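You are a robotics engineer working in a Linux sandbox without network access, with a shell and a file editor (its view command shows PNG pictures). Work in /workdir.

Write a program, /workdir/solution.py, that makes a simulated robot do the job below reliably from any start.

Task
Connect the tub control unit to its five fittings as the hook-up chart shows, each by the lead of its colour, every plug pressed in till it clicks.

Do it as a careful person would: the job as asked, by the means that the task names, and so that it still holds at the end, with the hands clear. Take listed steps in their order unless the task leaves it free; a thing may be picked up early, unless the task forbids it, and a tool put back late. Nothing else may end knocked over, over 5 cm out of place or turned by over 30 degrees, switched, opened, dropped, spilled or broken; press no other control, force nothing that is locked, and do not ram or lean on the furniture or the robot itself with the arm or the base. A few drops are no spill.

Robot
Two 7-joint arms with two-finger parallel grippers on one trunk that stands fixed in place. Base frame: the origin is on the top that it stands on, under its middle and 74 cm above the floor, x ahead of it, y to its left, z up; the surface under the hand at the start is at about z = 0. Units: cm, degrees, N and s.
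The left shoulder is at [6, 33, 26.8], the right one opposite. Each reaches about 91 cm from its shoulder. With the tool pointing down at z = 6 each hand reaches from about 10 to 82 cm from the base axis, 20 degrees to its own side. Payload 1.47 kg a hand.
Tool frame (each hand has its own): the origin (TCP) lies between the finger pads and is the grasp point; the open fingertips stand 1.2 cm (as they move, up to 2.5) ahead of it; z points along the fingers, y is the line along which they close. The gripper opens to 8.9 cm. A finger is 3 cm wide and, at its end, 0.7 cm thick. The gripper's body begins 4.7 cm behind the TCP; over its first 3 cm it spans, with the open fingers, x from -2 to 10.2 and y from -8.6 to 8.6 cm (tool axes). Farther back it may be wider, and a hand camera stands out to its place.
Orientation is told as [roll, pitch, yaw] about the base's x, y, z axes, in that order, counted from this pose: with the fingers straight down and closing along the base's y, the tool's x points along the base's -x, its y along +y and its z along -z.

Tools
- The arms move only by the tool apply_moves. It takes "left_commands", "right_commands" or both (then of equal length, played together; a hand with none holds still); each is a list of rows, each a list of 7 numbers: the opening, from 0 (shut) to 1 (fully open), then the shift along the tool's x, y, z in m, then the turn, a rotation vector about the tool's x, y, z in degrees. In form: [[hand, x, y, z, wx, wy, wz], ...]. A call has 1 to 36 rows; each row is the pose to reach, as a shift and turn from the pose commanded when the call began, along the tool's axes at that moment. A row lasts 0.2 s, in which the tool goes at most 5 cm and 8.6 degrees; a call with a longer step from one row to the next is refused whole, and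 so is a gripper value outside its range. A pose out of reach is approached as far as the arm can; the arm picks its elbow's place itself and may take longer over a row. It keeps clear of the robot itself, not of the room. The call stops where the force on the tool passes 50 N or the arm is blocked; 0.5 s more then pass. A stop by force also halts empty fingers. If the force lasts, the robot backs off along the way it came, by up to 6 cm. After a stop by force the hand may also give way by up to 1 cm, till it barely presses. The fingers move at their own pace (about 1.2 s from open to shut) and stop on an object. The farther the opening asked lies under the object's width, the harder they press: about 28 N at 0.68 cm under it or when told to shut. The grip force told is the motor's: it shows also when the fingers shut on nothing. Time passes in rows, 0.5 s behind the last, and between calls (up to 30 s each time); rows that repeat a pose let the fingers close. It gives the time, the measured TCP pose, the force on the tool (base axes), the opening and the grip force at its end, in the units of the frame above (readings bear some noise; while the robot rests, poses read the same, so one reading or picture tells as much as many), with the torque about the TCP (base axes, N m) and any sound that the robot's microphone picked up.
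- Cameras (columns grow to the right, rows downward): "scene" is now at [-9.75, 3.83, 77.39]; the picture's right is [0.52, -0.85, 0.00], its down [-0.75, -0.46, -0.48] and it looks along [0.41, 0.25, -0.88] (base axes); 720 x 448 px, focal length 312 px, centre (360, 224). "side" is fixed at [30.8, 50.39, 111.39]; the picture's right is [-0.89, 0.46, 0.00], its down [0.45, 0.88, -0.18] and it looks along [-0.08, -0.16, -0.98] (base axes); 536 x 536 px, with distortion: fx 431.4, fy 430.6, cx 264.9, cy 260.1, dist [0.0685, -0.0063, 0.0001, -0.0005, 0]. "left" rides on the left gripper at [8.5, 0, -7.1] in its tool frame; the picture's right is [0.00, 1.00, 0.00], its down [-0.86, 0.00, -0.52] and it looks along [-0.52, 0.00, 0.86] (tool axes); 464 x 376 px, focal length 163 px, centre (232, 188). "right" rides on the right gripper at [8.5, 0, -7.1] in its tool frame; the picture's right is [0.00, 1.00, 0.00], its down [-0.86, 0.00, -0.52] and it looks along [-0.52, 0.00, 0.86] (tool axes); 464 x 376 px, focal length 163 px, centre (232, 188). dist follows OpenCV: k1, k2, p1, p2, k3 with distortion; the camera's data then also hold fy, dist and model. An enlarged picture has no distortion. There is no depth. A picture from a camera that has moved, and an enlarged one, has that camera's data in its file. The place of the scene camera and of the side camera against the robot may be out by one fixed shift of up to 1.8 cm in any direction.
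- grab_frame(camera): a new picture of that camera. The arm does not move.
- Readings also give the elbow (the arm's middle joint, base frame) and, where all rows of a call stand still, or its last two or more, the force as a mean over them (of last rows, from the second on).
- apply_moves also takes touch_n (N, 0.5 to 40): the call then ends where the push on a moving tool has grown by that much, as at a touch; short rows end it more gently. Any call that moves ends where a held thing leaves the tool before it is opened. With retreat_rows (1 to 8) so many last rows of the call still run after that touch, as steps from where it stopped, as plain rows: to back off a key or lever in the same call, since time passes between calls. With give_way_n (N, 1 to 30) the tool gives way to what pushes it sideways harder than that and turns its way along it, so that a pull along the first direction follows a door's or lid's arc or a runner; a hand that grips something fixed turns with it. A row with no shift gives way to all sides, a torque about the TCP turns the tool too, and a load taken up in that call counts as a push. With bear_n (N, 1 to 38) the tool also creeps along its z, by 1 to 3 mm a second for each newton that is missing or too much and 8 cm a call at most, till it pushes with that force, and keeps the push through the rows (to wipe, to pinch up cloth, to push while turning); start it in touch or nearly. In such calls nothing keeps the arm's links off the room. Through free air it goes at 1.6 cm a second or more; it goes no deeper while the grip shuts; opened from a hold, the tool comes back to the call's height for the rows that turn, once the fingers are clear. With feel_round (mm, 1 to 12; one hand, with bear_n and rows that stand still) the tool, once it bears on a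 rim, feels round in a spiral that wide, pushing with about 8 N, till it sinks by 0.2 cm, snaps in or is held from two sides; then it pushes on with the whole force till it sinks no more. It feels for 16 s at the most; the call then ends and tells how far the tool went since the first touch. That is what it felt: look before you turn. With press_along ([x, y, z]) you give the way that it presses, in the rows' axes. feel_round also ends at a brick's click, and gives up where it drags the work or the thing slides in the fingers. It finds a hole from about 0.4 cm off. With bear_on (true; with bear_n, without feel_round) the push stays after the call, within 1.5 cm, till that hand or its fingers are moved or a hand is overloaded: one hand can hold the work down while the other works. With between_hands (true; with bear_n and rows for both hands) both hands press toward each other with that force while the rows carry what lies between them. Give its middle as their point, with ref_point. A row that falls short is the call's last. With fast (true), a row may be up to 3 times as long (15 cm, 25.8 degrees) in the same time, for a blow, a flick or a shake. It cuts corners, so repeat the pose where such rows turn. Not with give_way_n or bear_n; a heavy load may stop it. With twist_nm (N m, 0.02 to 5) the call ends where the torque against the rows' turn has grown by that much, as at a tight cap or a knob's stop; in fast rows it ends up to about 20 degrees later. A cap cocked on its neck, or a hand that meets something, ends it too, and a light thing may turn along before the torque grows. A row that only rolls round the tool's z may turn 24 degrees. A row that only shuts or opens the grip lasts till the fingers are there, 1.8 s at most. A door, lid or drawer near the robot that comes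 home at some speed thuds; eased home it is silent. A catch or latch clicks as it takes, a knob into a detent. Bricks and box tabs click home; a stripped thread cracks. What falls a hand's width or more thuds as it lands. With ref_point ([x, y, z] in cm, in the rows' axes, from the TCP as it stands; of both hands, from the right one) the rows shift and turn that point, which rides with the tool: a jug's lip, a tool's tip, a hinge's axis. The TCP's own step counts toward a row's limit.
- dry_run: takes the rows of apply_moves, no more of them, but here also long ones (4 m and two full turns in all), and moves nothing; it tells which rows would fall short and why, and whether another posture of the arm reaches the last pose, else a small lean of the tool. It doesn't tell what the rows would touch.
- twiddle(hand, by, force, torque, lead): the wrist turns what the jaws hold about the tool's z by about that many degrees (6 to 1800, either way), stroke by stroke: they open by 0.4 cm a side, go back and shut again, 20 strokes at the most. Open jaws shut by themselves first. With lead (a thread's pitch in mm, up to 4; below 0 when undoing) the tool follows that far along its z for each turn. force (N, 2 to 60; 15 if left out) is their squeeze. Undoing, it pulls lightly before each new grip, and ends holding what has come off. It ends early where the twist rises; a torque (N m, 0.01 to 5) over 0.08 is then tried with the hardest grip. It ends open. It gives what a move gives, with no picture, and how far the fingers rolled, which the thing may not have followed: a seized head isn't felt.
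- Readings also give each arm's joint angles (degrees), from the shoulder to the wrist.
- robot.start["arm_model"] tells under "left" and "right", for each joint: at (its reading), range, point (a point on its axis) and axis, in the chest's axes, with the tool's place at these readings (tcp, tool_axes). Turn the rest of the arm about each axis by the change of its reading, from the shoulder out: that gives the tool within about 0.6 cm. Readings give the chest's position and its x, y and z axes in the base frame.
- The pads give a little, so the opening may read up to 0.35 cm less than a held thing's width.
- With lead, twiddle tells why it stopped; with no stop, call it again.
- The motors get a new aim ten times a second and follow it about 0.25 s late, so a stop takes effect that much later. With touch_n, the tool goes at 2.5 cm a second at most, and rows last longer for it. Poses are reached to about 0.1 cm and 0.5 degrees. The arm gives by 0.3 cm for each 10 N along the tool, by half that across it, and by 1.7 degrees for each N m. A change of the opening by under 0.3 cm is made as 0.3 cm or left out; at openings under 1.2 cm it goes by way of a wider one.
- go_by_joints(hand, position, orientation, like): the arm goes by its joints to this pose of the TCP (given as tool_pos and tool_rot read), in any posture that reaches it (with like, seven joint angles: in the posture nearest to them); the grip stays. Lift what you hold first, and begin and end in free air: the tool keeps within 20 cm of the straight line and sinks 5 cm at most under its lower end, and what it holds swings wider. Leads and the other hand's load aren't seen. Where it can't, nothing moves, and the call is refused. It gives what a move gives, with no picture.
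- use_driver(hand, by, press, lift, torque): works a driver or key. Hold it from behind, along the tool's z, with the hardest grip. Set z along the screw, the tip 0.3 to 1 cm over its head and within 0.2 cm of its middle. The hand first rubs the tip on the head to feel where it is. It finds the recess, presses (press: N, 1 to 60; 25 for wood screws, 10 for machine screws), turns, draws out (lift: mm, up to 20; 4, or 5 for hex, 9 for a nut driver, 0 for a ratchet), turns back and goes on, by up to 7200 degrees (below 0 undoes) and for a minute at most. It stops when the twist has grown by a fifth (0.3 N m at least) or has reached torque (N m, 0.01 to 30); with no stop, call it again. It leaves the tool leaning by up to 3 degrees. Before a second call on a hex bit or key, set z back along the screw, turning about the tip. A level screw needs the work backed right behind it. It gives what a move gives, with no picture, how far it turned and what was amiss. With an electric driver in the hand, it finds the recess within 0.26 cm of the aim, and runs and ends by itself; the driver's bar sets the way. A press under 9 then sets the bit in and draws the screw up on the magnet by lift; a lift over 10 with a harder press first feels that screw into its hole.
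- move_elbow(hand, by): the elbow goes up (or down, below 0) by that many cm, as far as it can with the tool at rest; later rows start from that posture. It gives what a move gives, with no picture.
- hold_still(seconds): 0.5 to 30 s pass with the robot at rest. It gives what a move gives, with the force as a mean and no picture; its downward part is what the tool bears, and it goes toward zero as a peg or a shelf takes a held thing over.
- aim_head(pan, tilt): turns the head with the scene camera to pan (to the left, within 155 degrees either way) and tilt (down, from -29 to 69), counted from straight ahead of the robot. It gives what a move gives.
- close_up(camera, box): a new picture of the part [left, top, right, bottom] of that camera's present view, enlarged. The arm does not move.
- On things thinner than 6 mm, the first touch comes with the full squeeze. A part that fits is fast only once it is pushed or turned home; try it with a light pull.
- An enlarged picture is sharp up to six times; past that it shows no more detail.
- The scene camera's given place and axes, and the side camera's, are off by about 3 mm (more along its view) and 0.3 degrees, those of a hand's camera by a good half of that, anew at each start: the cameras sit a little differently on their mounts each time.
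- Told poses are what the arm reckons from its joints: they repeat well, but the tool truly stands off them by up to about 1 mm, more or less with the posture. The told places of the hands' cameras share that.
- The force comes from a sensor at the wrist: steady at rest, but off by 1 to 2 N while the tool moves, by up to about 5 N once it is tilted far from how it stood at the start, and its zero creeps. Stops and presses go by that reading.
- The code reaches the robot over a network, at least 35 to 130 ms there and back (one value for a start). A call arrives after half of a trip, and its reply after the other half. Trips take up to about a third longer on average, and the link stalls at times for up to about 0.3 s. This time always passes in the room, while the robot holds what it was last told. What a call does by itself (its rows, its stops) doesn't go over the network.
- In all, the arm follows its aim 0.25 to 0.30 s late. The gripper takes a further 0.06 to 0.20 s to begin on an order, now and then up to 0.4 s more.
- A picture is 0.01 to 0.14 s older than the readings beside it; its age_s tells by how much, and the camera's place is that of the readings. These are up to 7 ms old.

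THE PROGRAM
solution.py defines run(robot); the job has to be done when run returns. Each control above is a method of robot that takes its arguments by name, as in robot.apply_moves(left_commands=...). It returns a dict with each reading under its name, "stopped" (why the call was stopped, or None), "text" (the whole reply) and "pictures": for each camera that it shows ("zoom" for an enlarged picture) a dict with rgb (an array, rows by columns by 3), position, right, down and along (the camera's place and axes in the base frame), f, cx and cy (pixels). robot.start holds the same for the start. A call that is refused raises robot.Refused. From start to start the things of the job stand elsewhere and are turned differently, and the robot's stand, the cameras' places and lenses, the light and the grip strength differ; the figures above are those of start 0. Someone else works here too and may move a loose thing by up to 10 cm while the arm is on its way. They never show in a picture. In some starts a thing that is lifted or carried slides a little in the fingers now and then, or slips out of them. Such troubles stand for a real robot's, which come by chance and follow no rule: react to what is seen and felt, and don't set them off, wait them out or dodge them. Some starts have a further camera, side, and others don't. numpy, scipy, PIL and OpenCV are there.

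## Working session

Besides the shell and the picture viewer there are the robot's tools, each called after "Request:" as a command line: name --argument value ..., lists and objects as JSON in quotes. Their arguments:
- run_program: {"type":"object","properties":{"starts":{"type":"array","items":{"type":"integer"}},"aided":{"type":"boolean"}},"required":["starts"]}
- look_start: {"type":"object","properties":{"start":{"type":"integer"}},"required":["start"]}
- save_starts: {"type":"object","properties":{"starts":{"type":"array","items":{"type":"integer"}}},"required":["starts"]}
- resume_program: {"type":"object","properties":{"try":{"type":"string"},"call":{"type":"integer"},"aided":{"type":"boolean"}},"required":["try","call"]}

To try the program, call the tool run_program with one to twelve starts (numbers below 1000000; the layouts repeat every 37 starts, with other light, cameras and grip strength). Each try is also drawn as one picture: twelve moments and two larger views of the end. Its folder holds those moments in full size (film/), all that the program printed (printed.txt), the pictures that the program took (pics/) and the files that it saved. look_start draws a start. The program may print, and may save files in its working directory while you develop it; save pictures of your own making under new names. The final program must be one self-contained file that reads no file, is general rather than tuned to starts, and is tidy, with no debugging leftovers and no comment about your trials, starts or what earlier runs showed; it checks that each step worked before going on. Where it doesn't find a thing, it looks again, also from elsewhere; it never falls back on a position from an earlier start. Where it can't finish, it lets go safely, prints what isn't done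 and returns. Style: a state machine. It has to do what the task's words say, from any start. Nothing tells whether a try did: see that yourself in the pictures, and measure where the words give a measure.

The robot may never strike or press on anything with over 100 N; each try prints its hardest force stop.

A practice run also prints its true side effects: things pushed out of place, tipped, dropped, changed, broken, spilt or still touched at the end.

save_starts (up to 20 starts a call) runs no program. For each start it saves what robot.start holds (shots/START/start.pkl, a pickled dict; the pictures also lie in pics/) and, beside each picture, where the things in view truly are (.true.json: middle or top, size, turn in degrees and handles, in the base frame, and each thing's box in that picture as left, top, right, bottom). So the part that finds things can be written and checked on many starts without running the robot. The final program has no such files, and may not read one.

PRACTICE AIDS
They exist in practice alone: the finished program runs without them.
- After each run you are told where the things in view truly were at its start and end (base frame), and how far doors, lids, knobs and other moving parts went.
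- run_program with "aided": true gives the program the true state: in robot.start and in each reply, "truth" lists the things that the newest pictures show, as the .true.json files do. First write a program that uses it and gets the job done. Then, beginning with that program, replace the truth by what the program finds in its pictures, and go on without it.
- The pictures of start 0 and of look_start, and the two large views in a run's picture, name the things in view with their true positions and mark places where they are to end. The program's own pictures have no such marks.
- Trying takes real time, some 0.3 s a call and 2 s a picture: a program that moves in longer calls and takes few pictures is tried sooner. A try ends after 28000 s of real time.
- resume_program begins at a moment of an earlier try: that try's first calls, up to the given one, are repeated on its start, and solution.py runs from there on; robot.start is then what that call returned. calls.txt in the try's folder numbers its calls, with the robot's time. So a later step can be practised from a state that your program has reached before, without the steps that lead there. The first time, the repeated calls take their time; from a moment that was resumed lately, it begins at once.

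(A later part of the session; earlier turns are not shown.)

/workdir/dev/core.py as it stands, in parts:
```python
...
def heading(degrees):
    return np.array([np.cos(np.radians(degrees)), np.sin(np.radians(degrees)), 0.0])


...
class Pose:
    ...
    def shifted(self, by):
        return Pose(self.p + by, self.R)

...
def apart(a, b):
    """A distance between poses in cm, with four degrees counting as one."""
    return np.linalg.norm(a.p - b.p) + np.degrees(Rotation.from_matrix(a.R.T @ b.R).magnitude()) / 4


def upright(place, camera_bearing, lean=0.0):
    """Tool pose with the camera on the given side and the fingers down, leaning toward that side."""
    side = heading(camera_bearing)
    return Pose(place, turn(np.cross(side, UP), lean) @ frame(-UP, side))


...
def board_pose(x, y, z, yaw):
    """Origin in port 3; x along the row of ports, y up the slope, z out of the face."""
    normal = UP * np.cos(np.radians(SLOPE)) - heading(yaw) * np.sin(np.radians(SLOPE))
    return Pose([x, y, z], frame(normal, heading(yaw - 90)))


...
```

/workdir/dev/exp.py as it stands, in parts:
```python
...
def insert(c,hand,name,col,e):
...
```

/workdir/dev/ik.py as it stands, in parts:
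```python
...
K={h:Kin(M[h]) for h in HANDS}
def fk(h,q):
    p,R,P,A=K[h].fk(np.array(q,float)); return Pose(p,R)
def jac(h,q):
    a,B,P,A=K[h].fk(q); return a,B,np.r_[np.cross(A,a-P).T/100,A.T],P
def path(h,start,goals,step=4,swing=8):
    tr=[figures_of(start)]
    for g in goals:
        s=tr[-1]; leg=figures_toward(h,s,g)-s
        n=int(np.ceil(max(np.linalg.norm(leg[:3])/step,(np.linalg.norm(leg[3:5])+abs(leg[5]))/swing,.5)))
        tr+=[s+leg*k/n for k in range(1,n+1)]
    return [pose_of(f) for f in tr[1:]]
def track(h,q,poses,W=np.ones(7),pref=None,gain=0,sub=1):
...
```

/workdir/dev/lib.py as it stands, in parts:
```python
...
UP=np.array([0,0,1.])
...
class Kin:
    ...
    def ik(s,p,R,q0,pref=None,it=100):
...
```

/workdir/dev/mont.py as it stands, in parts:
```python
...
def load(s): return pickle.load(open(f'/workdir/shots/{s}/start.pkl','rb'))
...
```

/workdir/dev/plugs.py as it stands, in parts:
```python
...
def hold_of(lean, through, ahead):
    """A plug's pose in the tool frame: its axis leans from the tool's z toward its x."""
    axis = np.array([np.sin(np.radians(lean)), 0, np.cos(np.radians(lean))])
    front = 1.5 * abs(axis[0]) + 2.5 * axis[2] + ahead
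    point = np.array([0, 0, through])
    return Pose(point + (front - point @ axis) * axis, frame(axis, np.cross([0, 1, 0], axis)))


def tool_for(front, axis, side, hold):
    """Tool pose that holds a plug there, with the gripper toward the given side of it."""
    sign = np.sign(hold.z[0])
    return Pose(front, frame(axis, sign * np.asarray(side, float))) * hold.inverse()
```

View /workdir/dev/m.png

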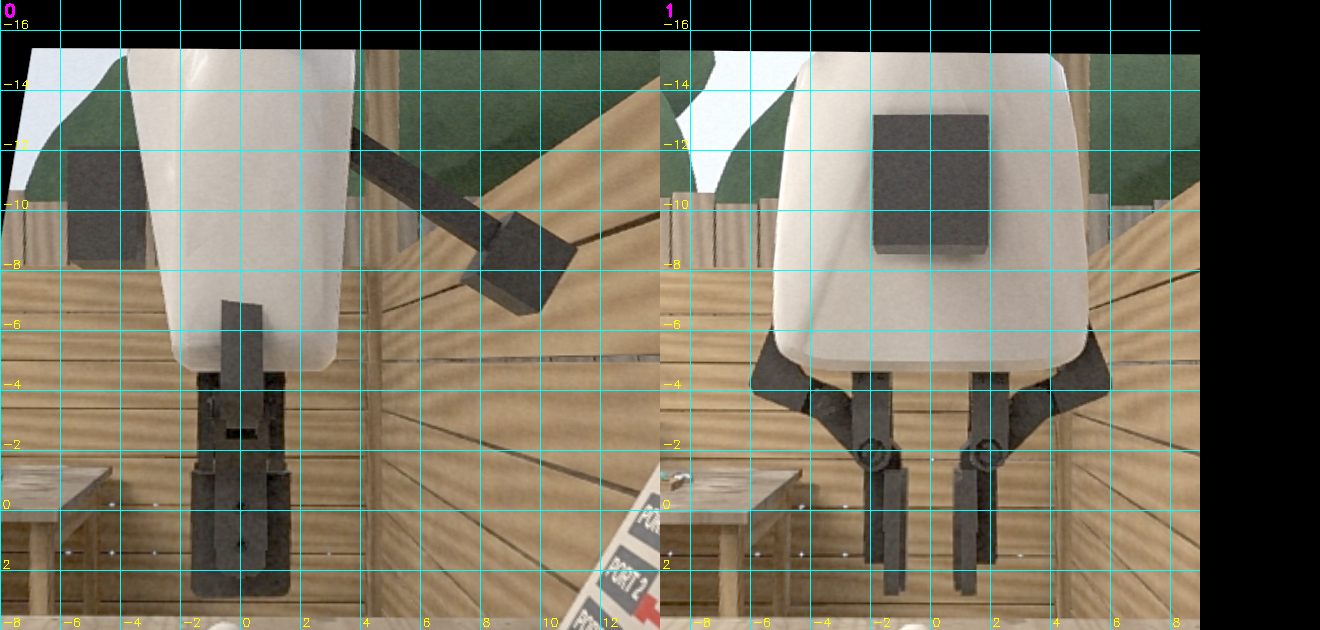

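```bash
cd /workdir; cat > dev/simseq.py <<'EOF'
from ik import *
B=board_pose(20.55,30,5.4,0); G=hold_of(40,0.9,0.5); S0=np.array([38.,-14,19])
def top(h,q):
    q=q.copy(); T=fk(h,q)
    for it in range(150):
        a,R,J,P=jac(h,q); n=np.linalg.svd(J)[2][-1]
        z=[K[h].fk(q+s*n*2)[2][3][2] for s in (-1,1)]
        if max(z)-P[3][2]<0.004: break
        q2=track(h,q+n*2*(1 if z[1]>z[0] else -1),[T])[-1]
        if (q2<K[h].rng[:,0]+1).any() or (q2>K[h].rng[:,1]-1).any(): break
        q=q2
    return q
class Sim:
    def __init__(s,verbose=True): s.q={}; s.v=verbose; s.worst=99
    def home(s,h,T,like):
        s.q[h]=top(h,K[h].ik(T.p,T.R,like)[0])
    def go(s,h,tag,*goals,lift=False):
        Q=track(h,s.q[h],path(h,fk(h,s.q[h]),goals)); s.q[h]=Q[-1]
        m=np.minimum(Q-K[h].rng[:,0],K[h].rng[:,1]-Q); i=np.unravel_index(m.argmin(),m.shape)
        ez=min(K[h].fk(q)[2][3][2] for q in Q); err=apart(fk(h,Q[-1]),goals[-1])
        if s.v: print('%s %-8s'%(h[0],tag),Q[-1].round().astype(int),'margin %.0f(j%d) q4min %.0f elbow'%(m.min(),i[1]+1,Q[:,3].min()),K[h].fk(Q[-1])[2][3].round(),'minz %.0f'%ez,'ERR %.1f'%err if err>.3 else '')
        if lift:
            s.q[h]=top(h,s.q[h])
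            if s.v: print('     top  ',s.q[h].round().astype(int))
def att(p,side,axis=-UP): return tool_for(np.array(p,float),axis,heading(side),G)
def view(side): T=att(S0-UP*1.5,side); return T.shifted(-12*T.z)
def sock(n,e,h): return tool_for(B.at([*SOCKETS[n],h]),-B.z,B.R@heading(e),G)
if __name__=='__main__':
    s=Sim(); L,R='left','right'
    s.home(L,upright([32,60,36],60),[-45,-15,0,110,0,80,0]); s.home(R,upright([36,-33,30],-20),[0,-15,0,110,0,80,0]); print(s.q)
    s.go(L,'pick',upright([30,60,20],90,20),upright([30,60,3],90,20),upright([30,60,45],90,20))
    s.go(L,'carry',upright([34,55,54],30,15),upright([35,15,54],-30,15),upright(S0-heading(-50)*7+UP*29,-50,15))
    s.go(R,'view',view(-17)); s.go(R,'view',view(-73)); s.go(R,'take',att(S0,-45))
    s.go(R,'hold',upright(S0+heading(-35)*7+UP*23,-35,20)); s.go(L,'drop',upright(S0+heading(100)*14+UP*8,-50,15))
    s.go(L,'view',view(90),lift=True); s.go(L,'view',view(40)); s.go(L,'take',att(S0,55),lift=True)
    q0={h:s.q[h].copy() for h in HANDS}
    for port,e,fit,f in ((1,90,'KEYPAD',0),(2,65,'DRAIN',30),(3,80,'LEVEL',45),(4,100,'LIGHT',50),(5,60,'HEAT',35)):
        s.q={h:q0[h].copy() for h in HANDS}; y=B.at([*SOCKETS[port],0])[1]
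        s.go(L,'form',att([36,5,27],30),att([33,y-2,26],0),lift=True); s.go(R,'form',att([39,-14,27],-50),att([35,y-21,25],-60),lift=True)
        s.go(L,'port%d'%port,sock(port,e,8),sock(port,e,0)); s.go(R,'wait',att([29,y-19,19],-60))
        s.go(R,fit,sock(fit,f,7),sock(fit,f,0))
EOF
cd dev; python3 simseq.py
```

```text
{'left': array([-47.52, -19.7 ,   1.16, 115.06,   0.39,  84.64,  13.53]), 'right': array([ -0.21, -35.4 ,   0.16, 136.6 ,   0.09,  78.81,  19.9 ])}
l pick     [-65 -32  17 114  -4  82  41] margin 20(j4) q4min 114 elbow [ 3. 22. 54.] minz 53 
l carry    [-36 -21  73  82  23  89  -9] margin 70(j4) q4min 82 elbow [ 2. 24. 55.] minz 53 
r view     [  6  20   6  82  18 113  32] margin 52(j4) q4min 82 elbow [ 21. -31.  53.] minz 53 
r view     [ -2 -15  -3 126  36  87  60] margin 55(j4) q4min 86 elbow [  3. -33.  56.] minz 53 
r take     [  6  -2   4 124  32  85  44] margin 55(j4) q4min 124 elbow [ 10. -32.  56.] minz 56 
r hold     [  7 -22  19 110 -11  81  62] margin 58(j4) q4min 110 elbow [ -0. -32.  56.] minz 56 
l drop     [-17 -33  55 130  35  59 -29] margin 51(j4) q4min 93 elbow [-6. 25. 53.] minz 53 
l view     [-34 -32  61 127  72  68  88] margin 51(j4) q4min 127 elbow [-3. 22. 53.] minz 53 
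     top   [ 34 -13   7 130  46  45 102]
l view     [29 25  4 79 36 90 68] margin 55(j4) q4min 79 elbow [21. 24. 51.] minz 51 
l take     [ 36  15   6 106  44  62  74] margin 75(j4) q4min 87 elbow [16. 25. 54.] minz 52 
     top   [ 36  15   6 106  44  62  74]
l form     [ 12  -5 -16 113  -4 112  -4] margin 66(j6) q4min 106 elbow [ 9. 34. 56.] minz 54 
     top   [ 12  -5 -16 113  -4 112  -4]
r form     [ 26  11  23 104  40  58  89] margin 64(j4) q4min 104 elbow [ 15. -26.  55.] minz 55 
     top   [ 37  11  12 104  43  59  88]
l port1    [  2 -49 -23 176 -22  67   0] margin 5(j4) q4min 124 elbow [-13.  36.  50.] minz 42 
r wait     [ 41  10  15 115  48  47  85] margin 66(j4) q4min 108 elbow [ 13. -25.  55.] minz 55 
r KEYPAD   [ 88  41 -17  99   8  -4 152] margin 19(j7) q4min 99 elbow [  8. -10.  45.] minz 45 
l form     [ 14  -5 -13 113   0 112   2] margin 66(j6) q4min 106 elbow [ 9. 34. 56.] minz 54 
     top   [ 14  -5 -13 113   0 112   2]
r form     [ 23   5  22 111  43  61  84] margin 63(j4) q4min 110 elbow [ 12. -28.  56.] minz 56 
     top   [ 23   5  22 111  43  61  84]
l port2    [ 17 -51  -3 179 -16  68   2] margin 2(j4) q4min 123 elbow [-12.  39.  49.] minz 41 
r wait     [ 27   4  26 122  49  49  81] margin 59(j4) q4min 115 elbow [ 11. -28.  56.] minz 56 
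r DRAIN    [ 67  62  10  52   1  34 121] margin 50(j7) q4min 52 elbow [16. -7. 36.] minz 36 
l form     [ 16  -5 -10 113   4 112   7] margin 66(j6) q4min 106 elbow [ 9. 33. 56.] minz 54 
     top   [ 16  -5 -10 113   4 112   7]
r form     [ 20  -1  20 116  45  65  79] margin 62(j4) q4min 110 elbow [ 10. -30.  56.] minz 56 
     top   [ 20  -1  20 116  45  65  79]
l port3    [ 18 -47  -2 177  -4  66  10] margin 4(j4) q4min 124 elbow [-11.  39.  51.] minz 43 
r wait     [ 24  -2  24 128  52  53  76] margin 53(j4) q4min 121 elbow [  8. -30.  56.] minz 56 
r LEVEL    [ 35  20  30 120  21  22  83] margin 54(j4) q4min 120 elbow [ 16. -23.  53.] minz 53 
l form     [ 19  -3  -7 111   8 111  12] margin 67(j6) q4min 106 elbow [10. 32. 56.] minz 54 
     top   [ 19  -3  -7 111   8 111  12]
r form     [ 17  -6  17 121  45  69  75] margin 60(j4) q4min 110 elbow [  8. -31.  56.] minz 56 
     top   [ 17  -6  17 121  45  69  75]
l port4    [ 17 -48  -3 178   9  63  19] margin 3(j4) q4min 123 elbow [-11.  38.  50.] minz 42 
r wait     [ 21  -8  22 134  53  57  72] margin 47(j4) q4min 126 elbow [  6. -31.  57.] minz 56 
r LIGHT    [ 43  33  26 100   6  31  93] margin 51(j4) q4min 100 elbow [ 19. -18.  49.] minz 49 
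l form     [ 21  -1  -4 109  11 110  17] margin 68(j6) q4min 106 elbow [10. 32. 56.] minz 54 
     top   [ 21  -1  -4 109  11 110  17]
r form     [ 14 -10  14 125  45  73  71] margin 56(j4) q4min 110 elbow [  6. -32.  57.] minz 56 
     top   [ 17 -10  11 125  44  72  71]
l port5    [ 32 -27  16 166   2  61  19] margin 15(j4) q4min 118 elbow [-2. 37. 55.] minz 51 
r wait     [ 21 -14  16 139  51  61  68] margin 42(j4) q4min 130 elbow [  4. -32.  56.] minz 56 
r HEAT     [ 29   6  34 137  50  15  64] margin 41(j4) q4min 137 elbow [ 11. -27.  55.] minz 55 
```

```bash
cd /workdir; python3 - <<'EOF'
import sys,json,glob,pickle; sys.path.insert(0,'dev')
import numpy as np,cv2
L={}
for s in range(37):
    T={}
    for f in glob.glob(f'shots/{s}/pics/*.true.json'):
        for t in json.load(open(f))['things']:
            t.pop('box',None); T[(t['name'],tuple(t['centre']))]=t
    L[s]=list(T.values())
pickle.dump(L,open('dev/layouts.pkl','wb'))
print([t for t in L[0] if 'chart' in t['name']])
print([sum('plug' in t['name'] for t in L[s]) for s in L])
im=np.full((5*330,8*270,3),255,np.uint8)
col={'red':(0,0,255),'blue':(255,0,0),'green':(0,160,0),'yellow':(0,200,220),'orange':(0,128,255)}
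for s in L:
    ox,oy=s%8*270,s//8*330
    f=lambda p:(int(ox+10+p[0]*3),int(oy+(85-p[1])*3))
    cv2.rectangle(im,f((19.5,9.5)),f((39.5,50.5)),(0,0,0),1); cv2.circle(im,f((6,33)),19,(0,0,0),1); cv2.circle(im,f((0,0)),12,(0,0,0),1)
    cv2.putText(im,str(s),(ox+200,oy+20),0,.7,(0,0,0),2)
    for t in L[s]:
        c=t['name'].split()[0]
        if 'plug' in t['name']:
            a=np.radians(t['yaw']+90); d=np.array([np.cos(a),np.sin(a)])*t['size'][2]/2; p=np.array(t['centre'][:2])
            cv2.line(im,f(p-d),f(p+d),col[c],3)
        elif 'lead' in t['name']:
            C=t['corners']; cv2.polylines(im,[np.int32([f(C[i]) for i in (1,0,3,2)])],False,col[c],1)
        else:
            a=np.radians(t['yaw']); u=np.array([np.cos(a),np.sin(a)]); v=np.array([-u[1],u[0]]); p=np.array(t['centre'][:2])
            cv2.polylines(im,[np.int32([f(p+u*i*21+v*j*9) for i,j in((1,1),(1,-1),(-1,-1),(-1,1))])],True,(128,128,128),1)
cv2.imwrite('dev/m.png',cv2.resize(im,None,fx=.8,fy=.8,interpolation=cv2.INTER_AREA))
EOF
```

```text
[{'name': 'hook-up chart', 'centre': [60.0, 30.8, 13.4], 'size': [42.0, 18.0, 26.8], 'yaw': -97.0, 'tilt': 0, 'foot_top_z': [0.0, 26.8]}]
[10, 10, 10, 10, 9, 10, 10, 10, 10, 10, 10, 10, 10, 10, 10, 10, 10, 10, 10, 10, 10, 10, 10, 10, 10, 10, 10, 10, 10, 10, 10, 10, 10, 10, 10, 10, 10]
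```

View /workdir/dev/m.png

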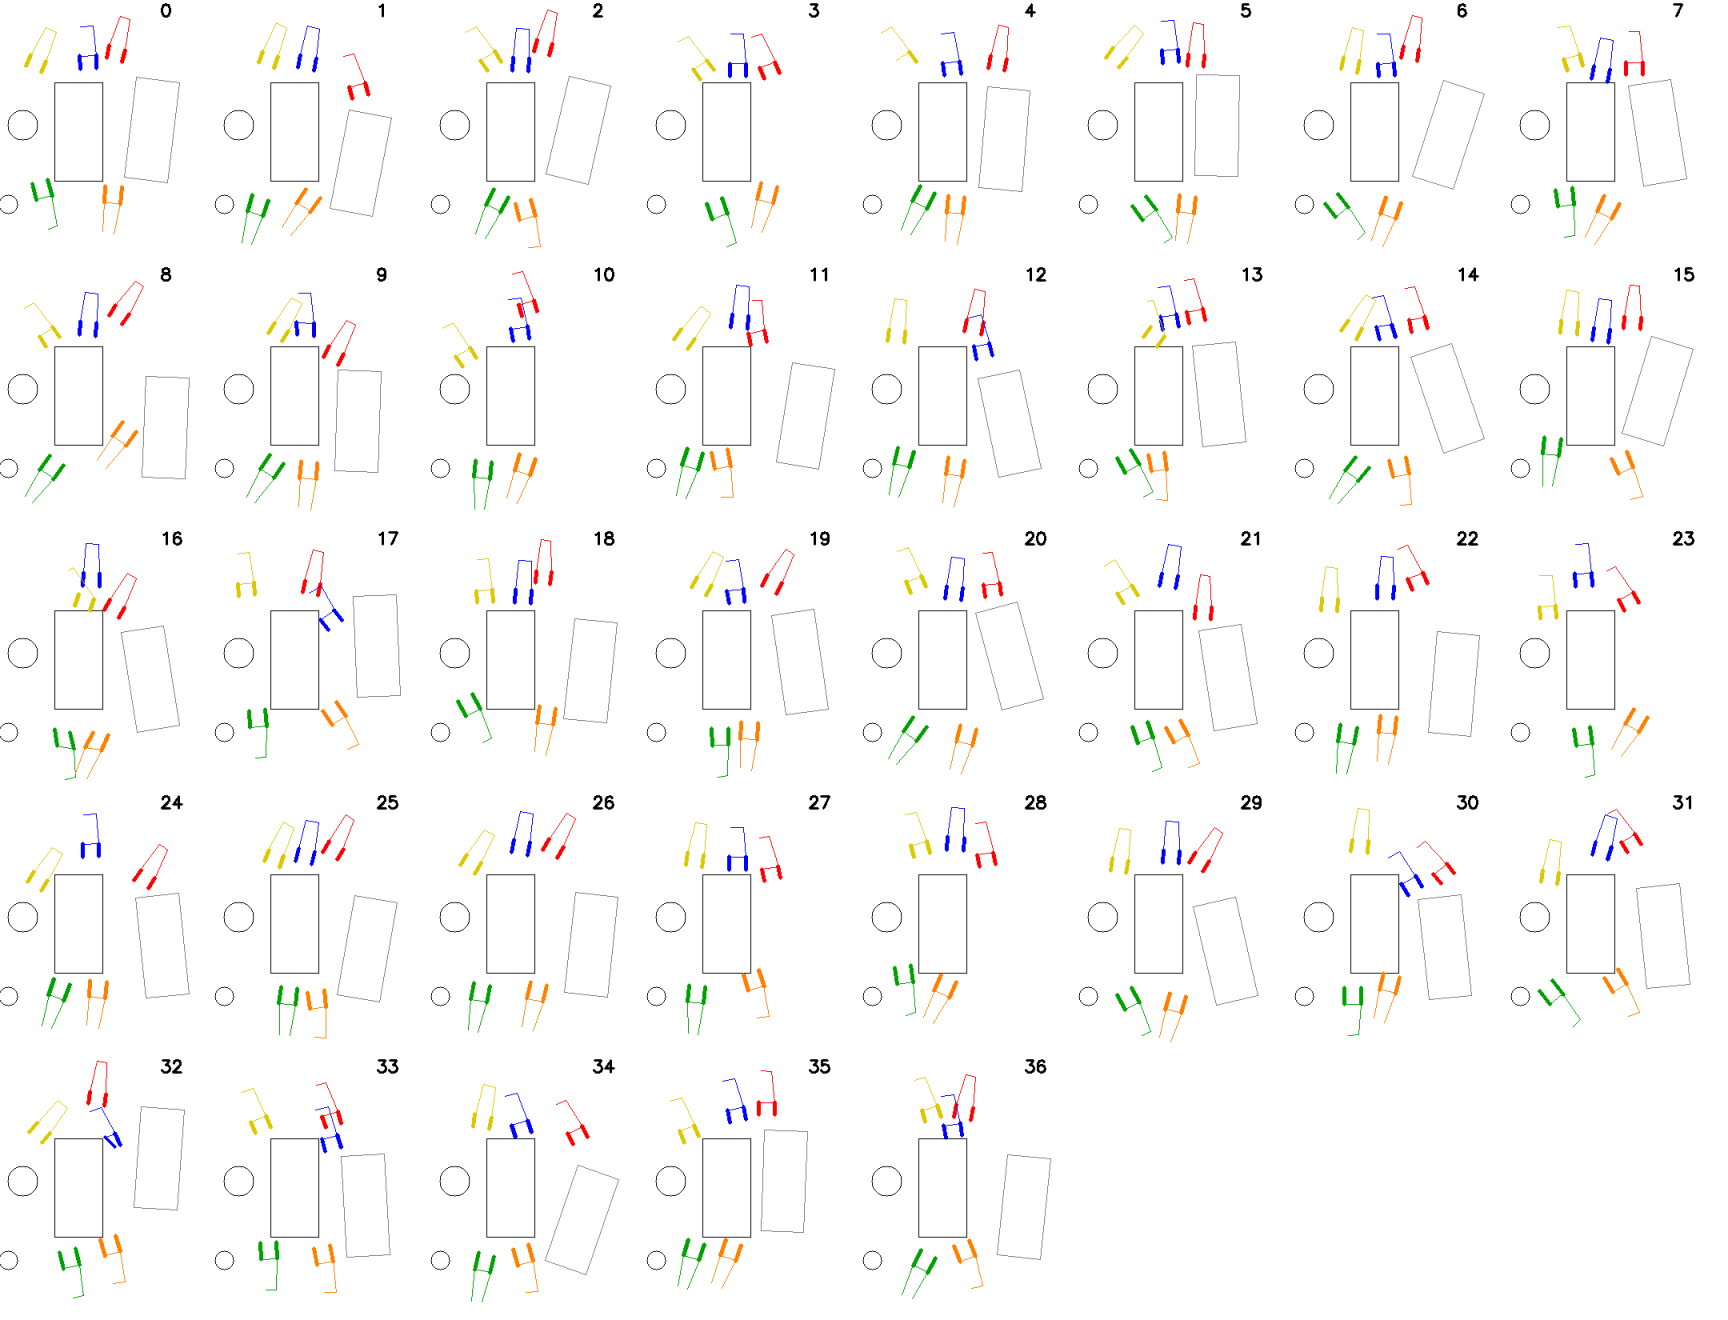

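```bash
cd /workdir; ls; ls dev; wc -l dev/*.py; cat dev/core.py
```

```text
dev
pics
runs
shots
solution.py
start0
__pycache__
ba0.py
boards.py
cal.py
col.py
core.py
dbg.py
exp.py
ik.py
layouts.pkl
lib.py
m.png
m1.png
m2.png
mont.py
mp.py
plugs.py
rect.py
scan.py
simseq.py
t0.pkl
t1.py
vd.py
   45 dev/ba0.py
   23 dev/boards.py
   34 dev/cal.py
   28 dev/col.py
  331 dev/core.py
   25 dev/dbg.py
  134 dev/exp.py
   41 dev/ik.py
   93 dev/lib.py
   14 dev/mont.py
   17 dev/mp.py
  132 dev/plugs.py
   18 dev/rect.py
   19 dev/scan.py
   41 dev/simseq.py
   14 dev/t1.py
   15 dev/vd.py
 1024 total
import cv2
import numpy as np
from numpy.lib.stride_tricks import sliding_window_view
from scipy.optimize import least_squares
from scipy.spatial.transform import Rotation

# ---------------------------------------------------------------- the parts (cm, degrees)

SLOPE = 25.0            # of the board
PORT_HEIGHT = 5.4       # of the row of ports over the table
# Sockets on the board's face: to the right of port 3, and up the slope from it.
SOCKETS = {1: (-8.8, 0), 2: (-4.4, 0), 3: (0, 0), 4: (4.4, 0), 5: (8.8, 0),
           'DRAIN': (-16.7, 10.8), 'KEYPAD': (-7.8, 10.8), 'LIGHT': (1.2, 10.8),
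           'LEVEL': (9.0, 10.8), 'HEAT': (16.7, 10.8)}
PIN = {'blue': 1.3, 'red': 1.0, 'yellow': 1.0, 'green': 3.0, 'orange': 3.0}
BODY, BOOT, RADIUS = 3.0, 1.2, 0.75

UP = np.array([0.0, 0.0, 1.0])
TOOL_DOWN = np.diag([-1.0, 1.0, -1.0])
LENS = np.array([8.5, 0.0, -7.1])
FULL_OPENING = 8.88
SWING_FILTER = np.convolve(np.ones(5), np.ones(5)) / 25
HANDS = ('left', 'right')
OTHER = {'left': 'right', 'right': 'left'}
SHOULDER = {'left': np.array([6.0, 33.0, 26.8]), 'right': np.array([6.0, -33.0, 26.8])}


# ---------------------------------------------------------------- geometry

def unit(v):
    v = np.asarray(v, float)
    return v / np.linalg.norm(v)


def across(v, axis):
    return unit(v - (np.asarray(v, float) @ axis) * axis)


def turn(axis, degrees):
    return Rotation.from_rotvec(unit(axis) * degrees, degrees=True).as_matrix()


def heading(degrees):
    return np.array([np.cos(np.radians(degrees)), np.sin(np.radians(degrees)), 0.0])


def bearing(v):
    return np.degrees(np.arctan2(v[1], v[0]))


def angle(a, b):
    return np.degrees(np.arccos(np.clip(unit(a) @ unit(b), -1, 1)))


def wrap(degrees, period=360.0):
    return (degrees + period / 2) % period - period / 2


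def frame(z, x):
    z = unit(z)
    x = across(x, z)
    return np.stack([x, np.cross(z, x), z], 1)


class Pose:
    """A place p and axes R (as columns)."""

    def __init__(self, p, R):
        self.p, self.R = np.array(p, float), np.array(R, float)

    def __mul__(self, other):
        return Pose(self.at(other.p), self.R @ other.R)

    def at(self, local):
        return self.p + np.asarray(local, float) @ self.R.T

    def local(self, point):
        return (np.asarray(point, float) - self.p) @ self.R

    def inverse(self):
        return Pose(-self.R.T @ self.p, self.R.T)

    def shifted(self, by):
        return Pose(self.p + by, self.R)

    def nudged(self, change):
        return self * Pose(change[:3], Rotation.from_rotvec(change[3:], degrees=True).as_matrix())

    x = property(lambda self: self.R[:, 0])
    y = property(lambda self: self.R[:, 1])
    z = property(lambda self: self.R[:, 2])


def apart(a, b):
    """A distance between poses in cm, with four degrees counting as one."""
    return np.linalg.norm(a.p - b.p) + np.degrees(Rotation.from_matrix(a.R.T @ b.R).magnitude()) / 4


def upright(place, camera_bearing, lean=0.0):
    """Tool pose with the camera on the given side and the fingers down, leaning toward that side."""
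    side = heading(camera_bearing)
    return Pose(place, turn(np.cross(side, UP), lean) @ frame(-UP, side))


def figures_of(pose):
    """A tool pose as six figures: its place, the least turn from straight down, the camera's bearing."""
    axis = np.cross(-UP, pose.z)
    tilt = axis / max(np.linalg.norm(axis), 1e-9) * angle(-UP, pose.z)
    return np.array([*pose.p, *tilt[:2], bearing(Rotation.from_rotvec(-tilt, degrees=True).apply(pose.x))])


def pose_of(figures):
    tilt = Rotation.from_rotvec([*figures[3:5], 0], degrees=True).as_matrix()
    return Pose(figures[:3], tilt @ upright(figures[:3], figures[5]).R)


def figures_toward(hand, start, goal):
    """The goal's figures, such that the camera doesn't turn past the shoulder, where the wrist ends."""
    end = figures_of(goal)
    out_start, out_end = (bearing(figures[:3] - SHOULDER[hand]) for figures in (start, end))
    roll = wrap(end[5] - start[5])
    if abs(roll) > 25:
        roll = wrap(end[5] - out_end) - wrap(start[5] - out_start) + wrap(out_end - out_start)
    end[5] = start[5] + roll
    return end


def viewpoint(lens, target, camera_side):
    """Tool pose that shows the target in the free part of the hand camera's picture."""
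    R = frame(np.asarray(target, float) - lens, camera_side)
    return Pose(np.asarray(lens, float) - R @ LENS, R)


def board_pose(x, y, z, yaw):
    """Origin in port 3; x along the row of ports, y up the slope, z out of the face."""
    normal = UP * np.cos(np.radians(SLOPE)) - heading(yaw) * np.sin(np.radians(SLOPE))
    return Pose([x, y, z], frame(normal, heading(yaw - 90)))


def socket_points(board):
    return board.at([[*place, 0.0] for place in SOCKETS.values()])


class Picture:
    def __init__(self, data, mount=None):
        self.rgb = data['rgb']
        self.f, self.centre = data['f'], np.array([data['cx'], data['cy']]) - 0.5
        self.told = Pose(data['position'], frame(data['along'], data['right']))
        self.pose = self.told if mount is None else self.told.nudged(mount)
        self.size = np.array(self.rgb.shape[1::-1])

    def project(self, points):
        q = self.pose.local(points)
        return self.centre + self.f * q[..., :2] / np.maximum(q[..., 2:], 0.1)

    def depth(self, point):
        return self.pose.local(point)[..., 2]

    def ray(self, pixel):
        return unit(self.pose.R @ np.append((np.asarray(pixel) - self.centre) / self.f, 1.0))

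    def shows(self, points, margin=0):
        uv = self.project(points)
        return ((uv >= margin) & (uv <= self.size - 1 - margin)).all(-1)

    def sample(self, image, points):
        """Values of an image of this picture's size at a grid of points in space."""
        uv = self.project(points).astype(np.float32)
        return cv2.remap(image, uv[..., 0], uv[..., 1], cv2.INTER_LINEAR)

    def gray(self):
        return cv2.cvtColor(self.rgb, cv2.COLOR_RGB2GRAY).astype(np.float32)


def grid(pose, half_width, half_height, step):
    """Points of a patch of a pose's x-y plane, laid out as a picture."""
    a = np.arange(-round(half_width / step), round(half_width / step) + 1) * step
    b = np.arange(-round(half_height / step), round(half_height / step) + 1) * step
    return pose.p + a[None, :, None] * pose.x + b[:, None, None] * pose.y


# ---------------------------------------------------------------- seeing the board

def search_board(picture):
    """The board's pose from the pattern of its ten sockets, or None."""
    gray = cv2.GaussianBlur(picture.gray(), (0, 0), 0.8)
    radius = 1.0 * picture.f / (picture.pose.p[2] - 7.0)
    ring = [cv2.warpAffine(gray, np.float32([[1, 0, dx], [0, 1, dy]]), gray.shape[::-1])
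            for dx, dy, _ in radius * np.array([heading(a) for a in range(0, 360, 30)])]
    darkest = np.min(ring, 0)
    spots = cv2.dilate(np.clip((darkest - gray) / (darkest + 20), 0, 0.25), np.ones((3, 3), np.uint8))
    floor = grid(Pose([22, 30, 0], np.eye(3)), 14, 18, 0.2)
    best = (0.0, None)
    for yaw in np.arange(-35, 35.1, 1.0):
        score = sum(picture.sample(spots, floor + point)
                    for point in socket_points(board_pose(0, 0, PORT_HEIGHT, yaw)))
        if score.max() > best[0]:
            x, y, _ = floor[score >= score.max()].mean(0)
            best = (score.max(), (x, y, PORT_HEIGHT, yaw))
    return best[1] if best[0] > 1.4 else None


def hole_pixel(picture, socket):
    """Pixel of the middle of the dark hole near a socket's expected pose, or None."""
    step = 0.04
    points = grid(socket, 1.8, 1.8, step)
    if not picture.shows(points[[0, 0, -1, -1], [0, -1, 0, -1]]).all():
        return None
    patch = cv2.GaussianBlur(picture.sample(picture.gray(), points), (0, 0), 1.0)
    middle = len(patch) // 2
    rows, columns = np.indices(patch.shape)
    rough = cv2.GaussianBlur(patch, (0, 0), 5.0) - cv2.GaussianBlur(patch, (0, 0), 16.0)
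    rough[np.hypot(rows - middle, columns - middle) > 0.75 / step] = np.inf
    seed = np.unravel_index(rough.argmin(), rough.shape)
    off = np.hypot(rows - seed[0], columns - seed[1]) * step
    dark, light = np.median(patch[off < 0.15]), np.percentile(patch[(off > 0.6) & (off < 1.0)], 65)
    labels = cv2.connectedComponents((patch < (dark + light) / 2).astype(np.uint8))[1]
    hole = labels == labels[seed]
    if light - dark < 25 or not labels[seed] or not 0.2 < hole.sum() * step ** 2 < 1.8:
        return None
    centre = points[hole].mean(0)
    if np.linalg.norm(points[hole] - centre, axis=1).max() > 1.05:
        return None
    return picture.project(centre)


def fit_board(guess, sightings):
    """Fits the board's pose and both hand cameras' mounting errors to the holes seen.

    A sighting is (hand, picture, index of the socket, pixel). Gives the board's figures,
    the mounts and the miss of each sighting in cm.
    """
    def misses(state):
        points = socket_points(board_pose(*state[:4]))
        mounts = dict(zip(HANDS, state[4:].reshape(2, 6)))
        out = []
        for hand, picture, index, pixel in sightings:
            q = picture.told.nudged(mounts[hand]).local(points[index])
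            out.append(q[:2] - (pixel - picture.centre) / picture.f * q[2])
        return np.array(out)

    def residuals(state):
        miss = misses(state).ravel() / 0.04
        return np.concatenate([miss / (1 + (miss / 3) ** 2) ** 0.25, state[4:] / 0.25,
                               [(state[2] - PORT_HEIGHT) / 0.5]])

    state = least_squares(residuals, np.append(guess, np.zeros(12))).x
    return state[:4], dict(zip(HANDS, state[4:].reshape(2, 6))), np.linalg.norm(misses(state), axis=1)


# ---------------------------------------------------------------- the robot

class Body:
    """The robot's controls in terms of poses in the base frame."""

    def __init__(self, robot):
        self.robot, self.state = robot, robot.start
        self.grip = {hand: 1.0 for hand in HANDS}
        self.mount = {hand: np.zeros(6) for hand in HANDS}
        self.lens = {hand: robot.start['pictures'].get(hand) for hand in HANDS} if robot.start.get('pictures') else {}
        self.camera = {hand: self.pose(hand).inverse() * Picture(self.lens[hand]).told for hand in HANDS if self.lens.get(hand)}

    def pose(self, hand):
        turned = Rotation.from_euler('xyz', self.state[hand + '_tool_rot'], degrees=True)
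        return Pose(self.state[hand + '_tool_pos'], turned.as_matrix() @ TOOL_DOWN)

    def joints(self, hand):
        return np.array(self.state[hand + '_joint angles'])

    def force(self, hand):
        return np.array(self.state.get(hand + '_mean force', self.state[hand + '_wrist_force']))

    def opening(self, hand):
        return self.state[hand + '_gripper_width']

    def rest(self, seconds):
        self.state = self.robot.hold_still(seconds=seconds)

    def rows(self, hand, start, poses):
        return [[self.grip[hand], *map(float, start.local(pose.p) / 100),
                 *map(float, Rotation.from_matrix(start.R.T @ pose.R).as_rotvec(degrees=True))]
                for pose in poses]

    def follow(self, ways, step=4.0, swing=8.0, settle=2, smooth=False, **options):
        """Takes each hand through its list of poses, all in step. False if it didn't get there.

        Smooth moves are averaged over the period of a hanging lead, so that it hardly swings.
        """
        track = [np.array([figures_of(self.pose(hand)) for hand in ways])]
        for goals in zip(*ways.values()):
            start = track[-1]
            leg = np.array([figures_toward(*args) for args in zip(ways, start, goals)]) - start
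            turned = np.linalg.norm(leg[:, 3:5], axis=1) + np.abs(leg[:, 5])
            count = int(np.ceil(max(np.linalg.norm(leg[:, :3], axis=1).max() / step, turned.max() / swing, 0.5)))
            track += [start + leg * row / count for row in range(1, count + 1)]
        calls = int(np.ceil((len(track) - 1) / min(24, 168 // swing)))
        for rows in np.array_split(np.arange(1, len(track)), calls):
            part = np.array(track[rows[0] - 1:rows[-1] + 1])
            if smooth:
                part = np.pad(part, ((7, 8), (0, 0), (0, 0)), 'edge')
                part = np.concatenate([part[:1], sliding_window_view(part, 9, 0) @ SWING_FILTER])
            part = np.pad(part, ((0, settle if rows[-1] == len(track) - 1 else 0), (0, 0), (0, 0)), 'edge')[:37]
            poses = {hand: [pose_of(figures) for figures in part[:, k]] for k, hand in enumerate(ways)}
            self.state = self.robot.apply_moves(**options, **{
                hand + '_commands': self.rows(hand, poses[hand][0], poses[hand][1:]) for hand in ways})
            if self.state['stopped'] or any(apart(self.pose(hand), poses[hand][-1]) > 1.5 for hand in ways):
                print('NOT THERE', self.state['stopped'], [l[:200] for l in self.state['text'].split('\n') if 'short' in l])
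                return False
        return True

    def move(self, hand, *poses, **options):
        return self.follow({hand: poses}, **options)

    def set_opening(self, hand, cm):
        self.grip[hand] = float(np.clip(cm / FULL_OPENING, 0, 1))
        self.state = self.robot.apply_moves(**{hand + '_commands': [[self.grip[hand]] + [0.0] * 6] * 2})

    def look(self, hand):
        return Picture(self.robot.grab_frame(camera=hand)['pictures'][hand], self.mount[hand])

    def look_at(self, hand, points, margin=6):
        """An enlarged picture of the part of a hand camera's view that holds these points."""
        view = Picture(self.lens[hand])
        view.pose = (self.pose(hand) * self.camera[hand]).nudged(self.mount[hand])
        size = view.size.astype(float)
        uv = view.project(np.reshape(points, (-1, 3)))
        low, high = np.clip(uv.min(0) - margin, 0, size), np.clip(uv.max(0) + margin, 0, size)
        span = size * np.clip(((high - low) / size).max(), 1 / 6, 1)
        corner = np.clip((low + high - span) / 2, 0, size - span)
        box = [float(v) for v in (*corner, *(corner + span))]
        return Picture(self.robot.close_up(camera=hand, box=box)['pictures']['zoom'], self.mount[hand])
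```

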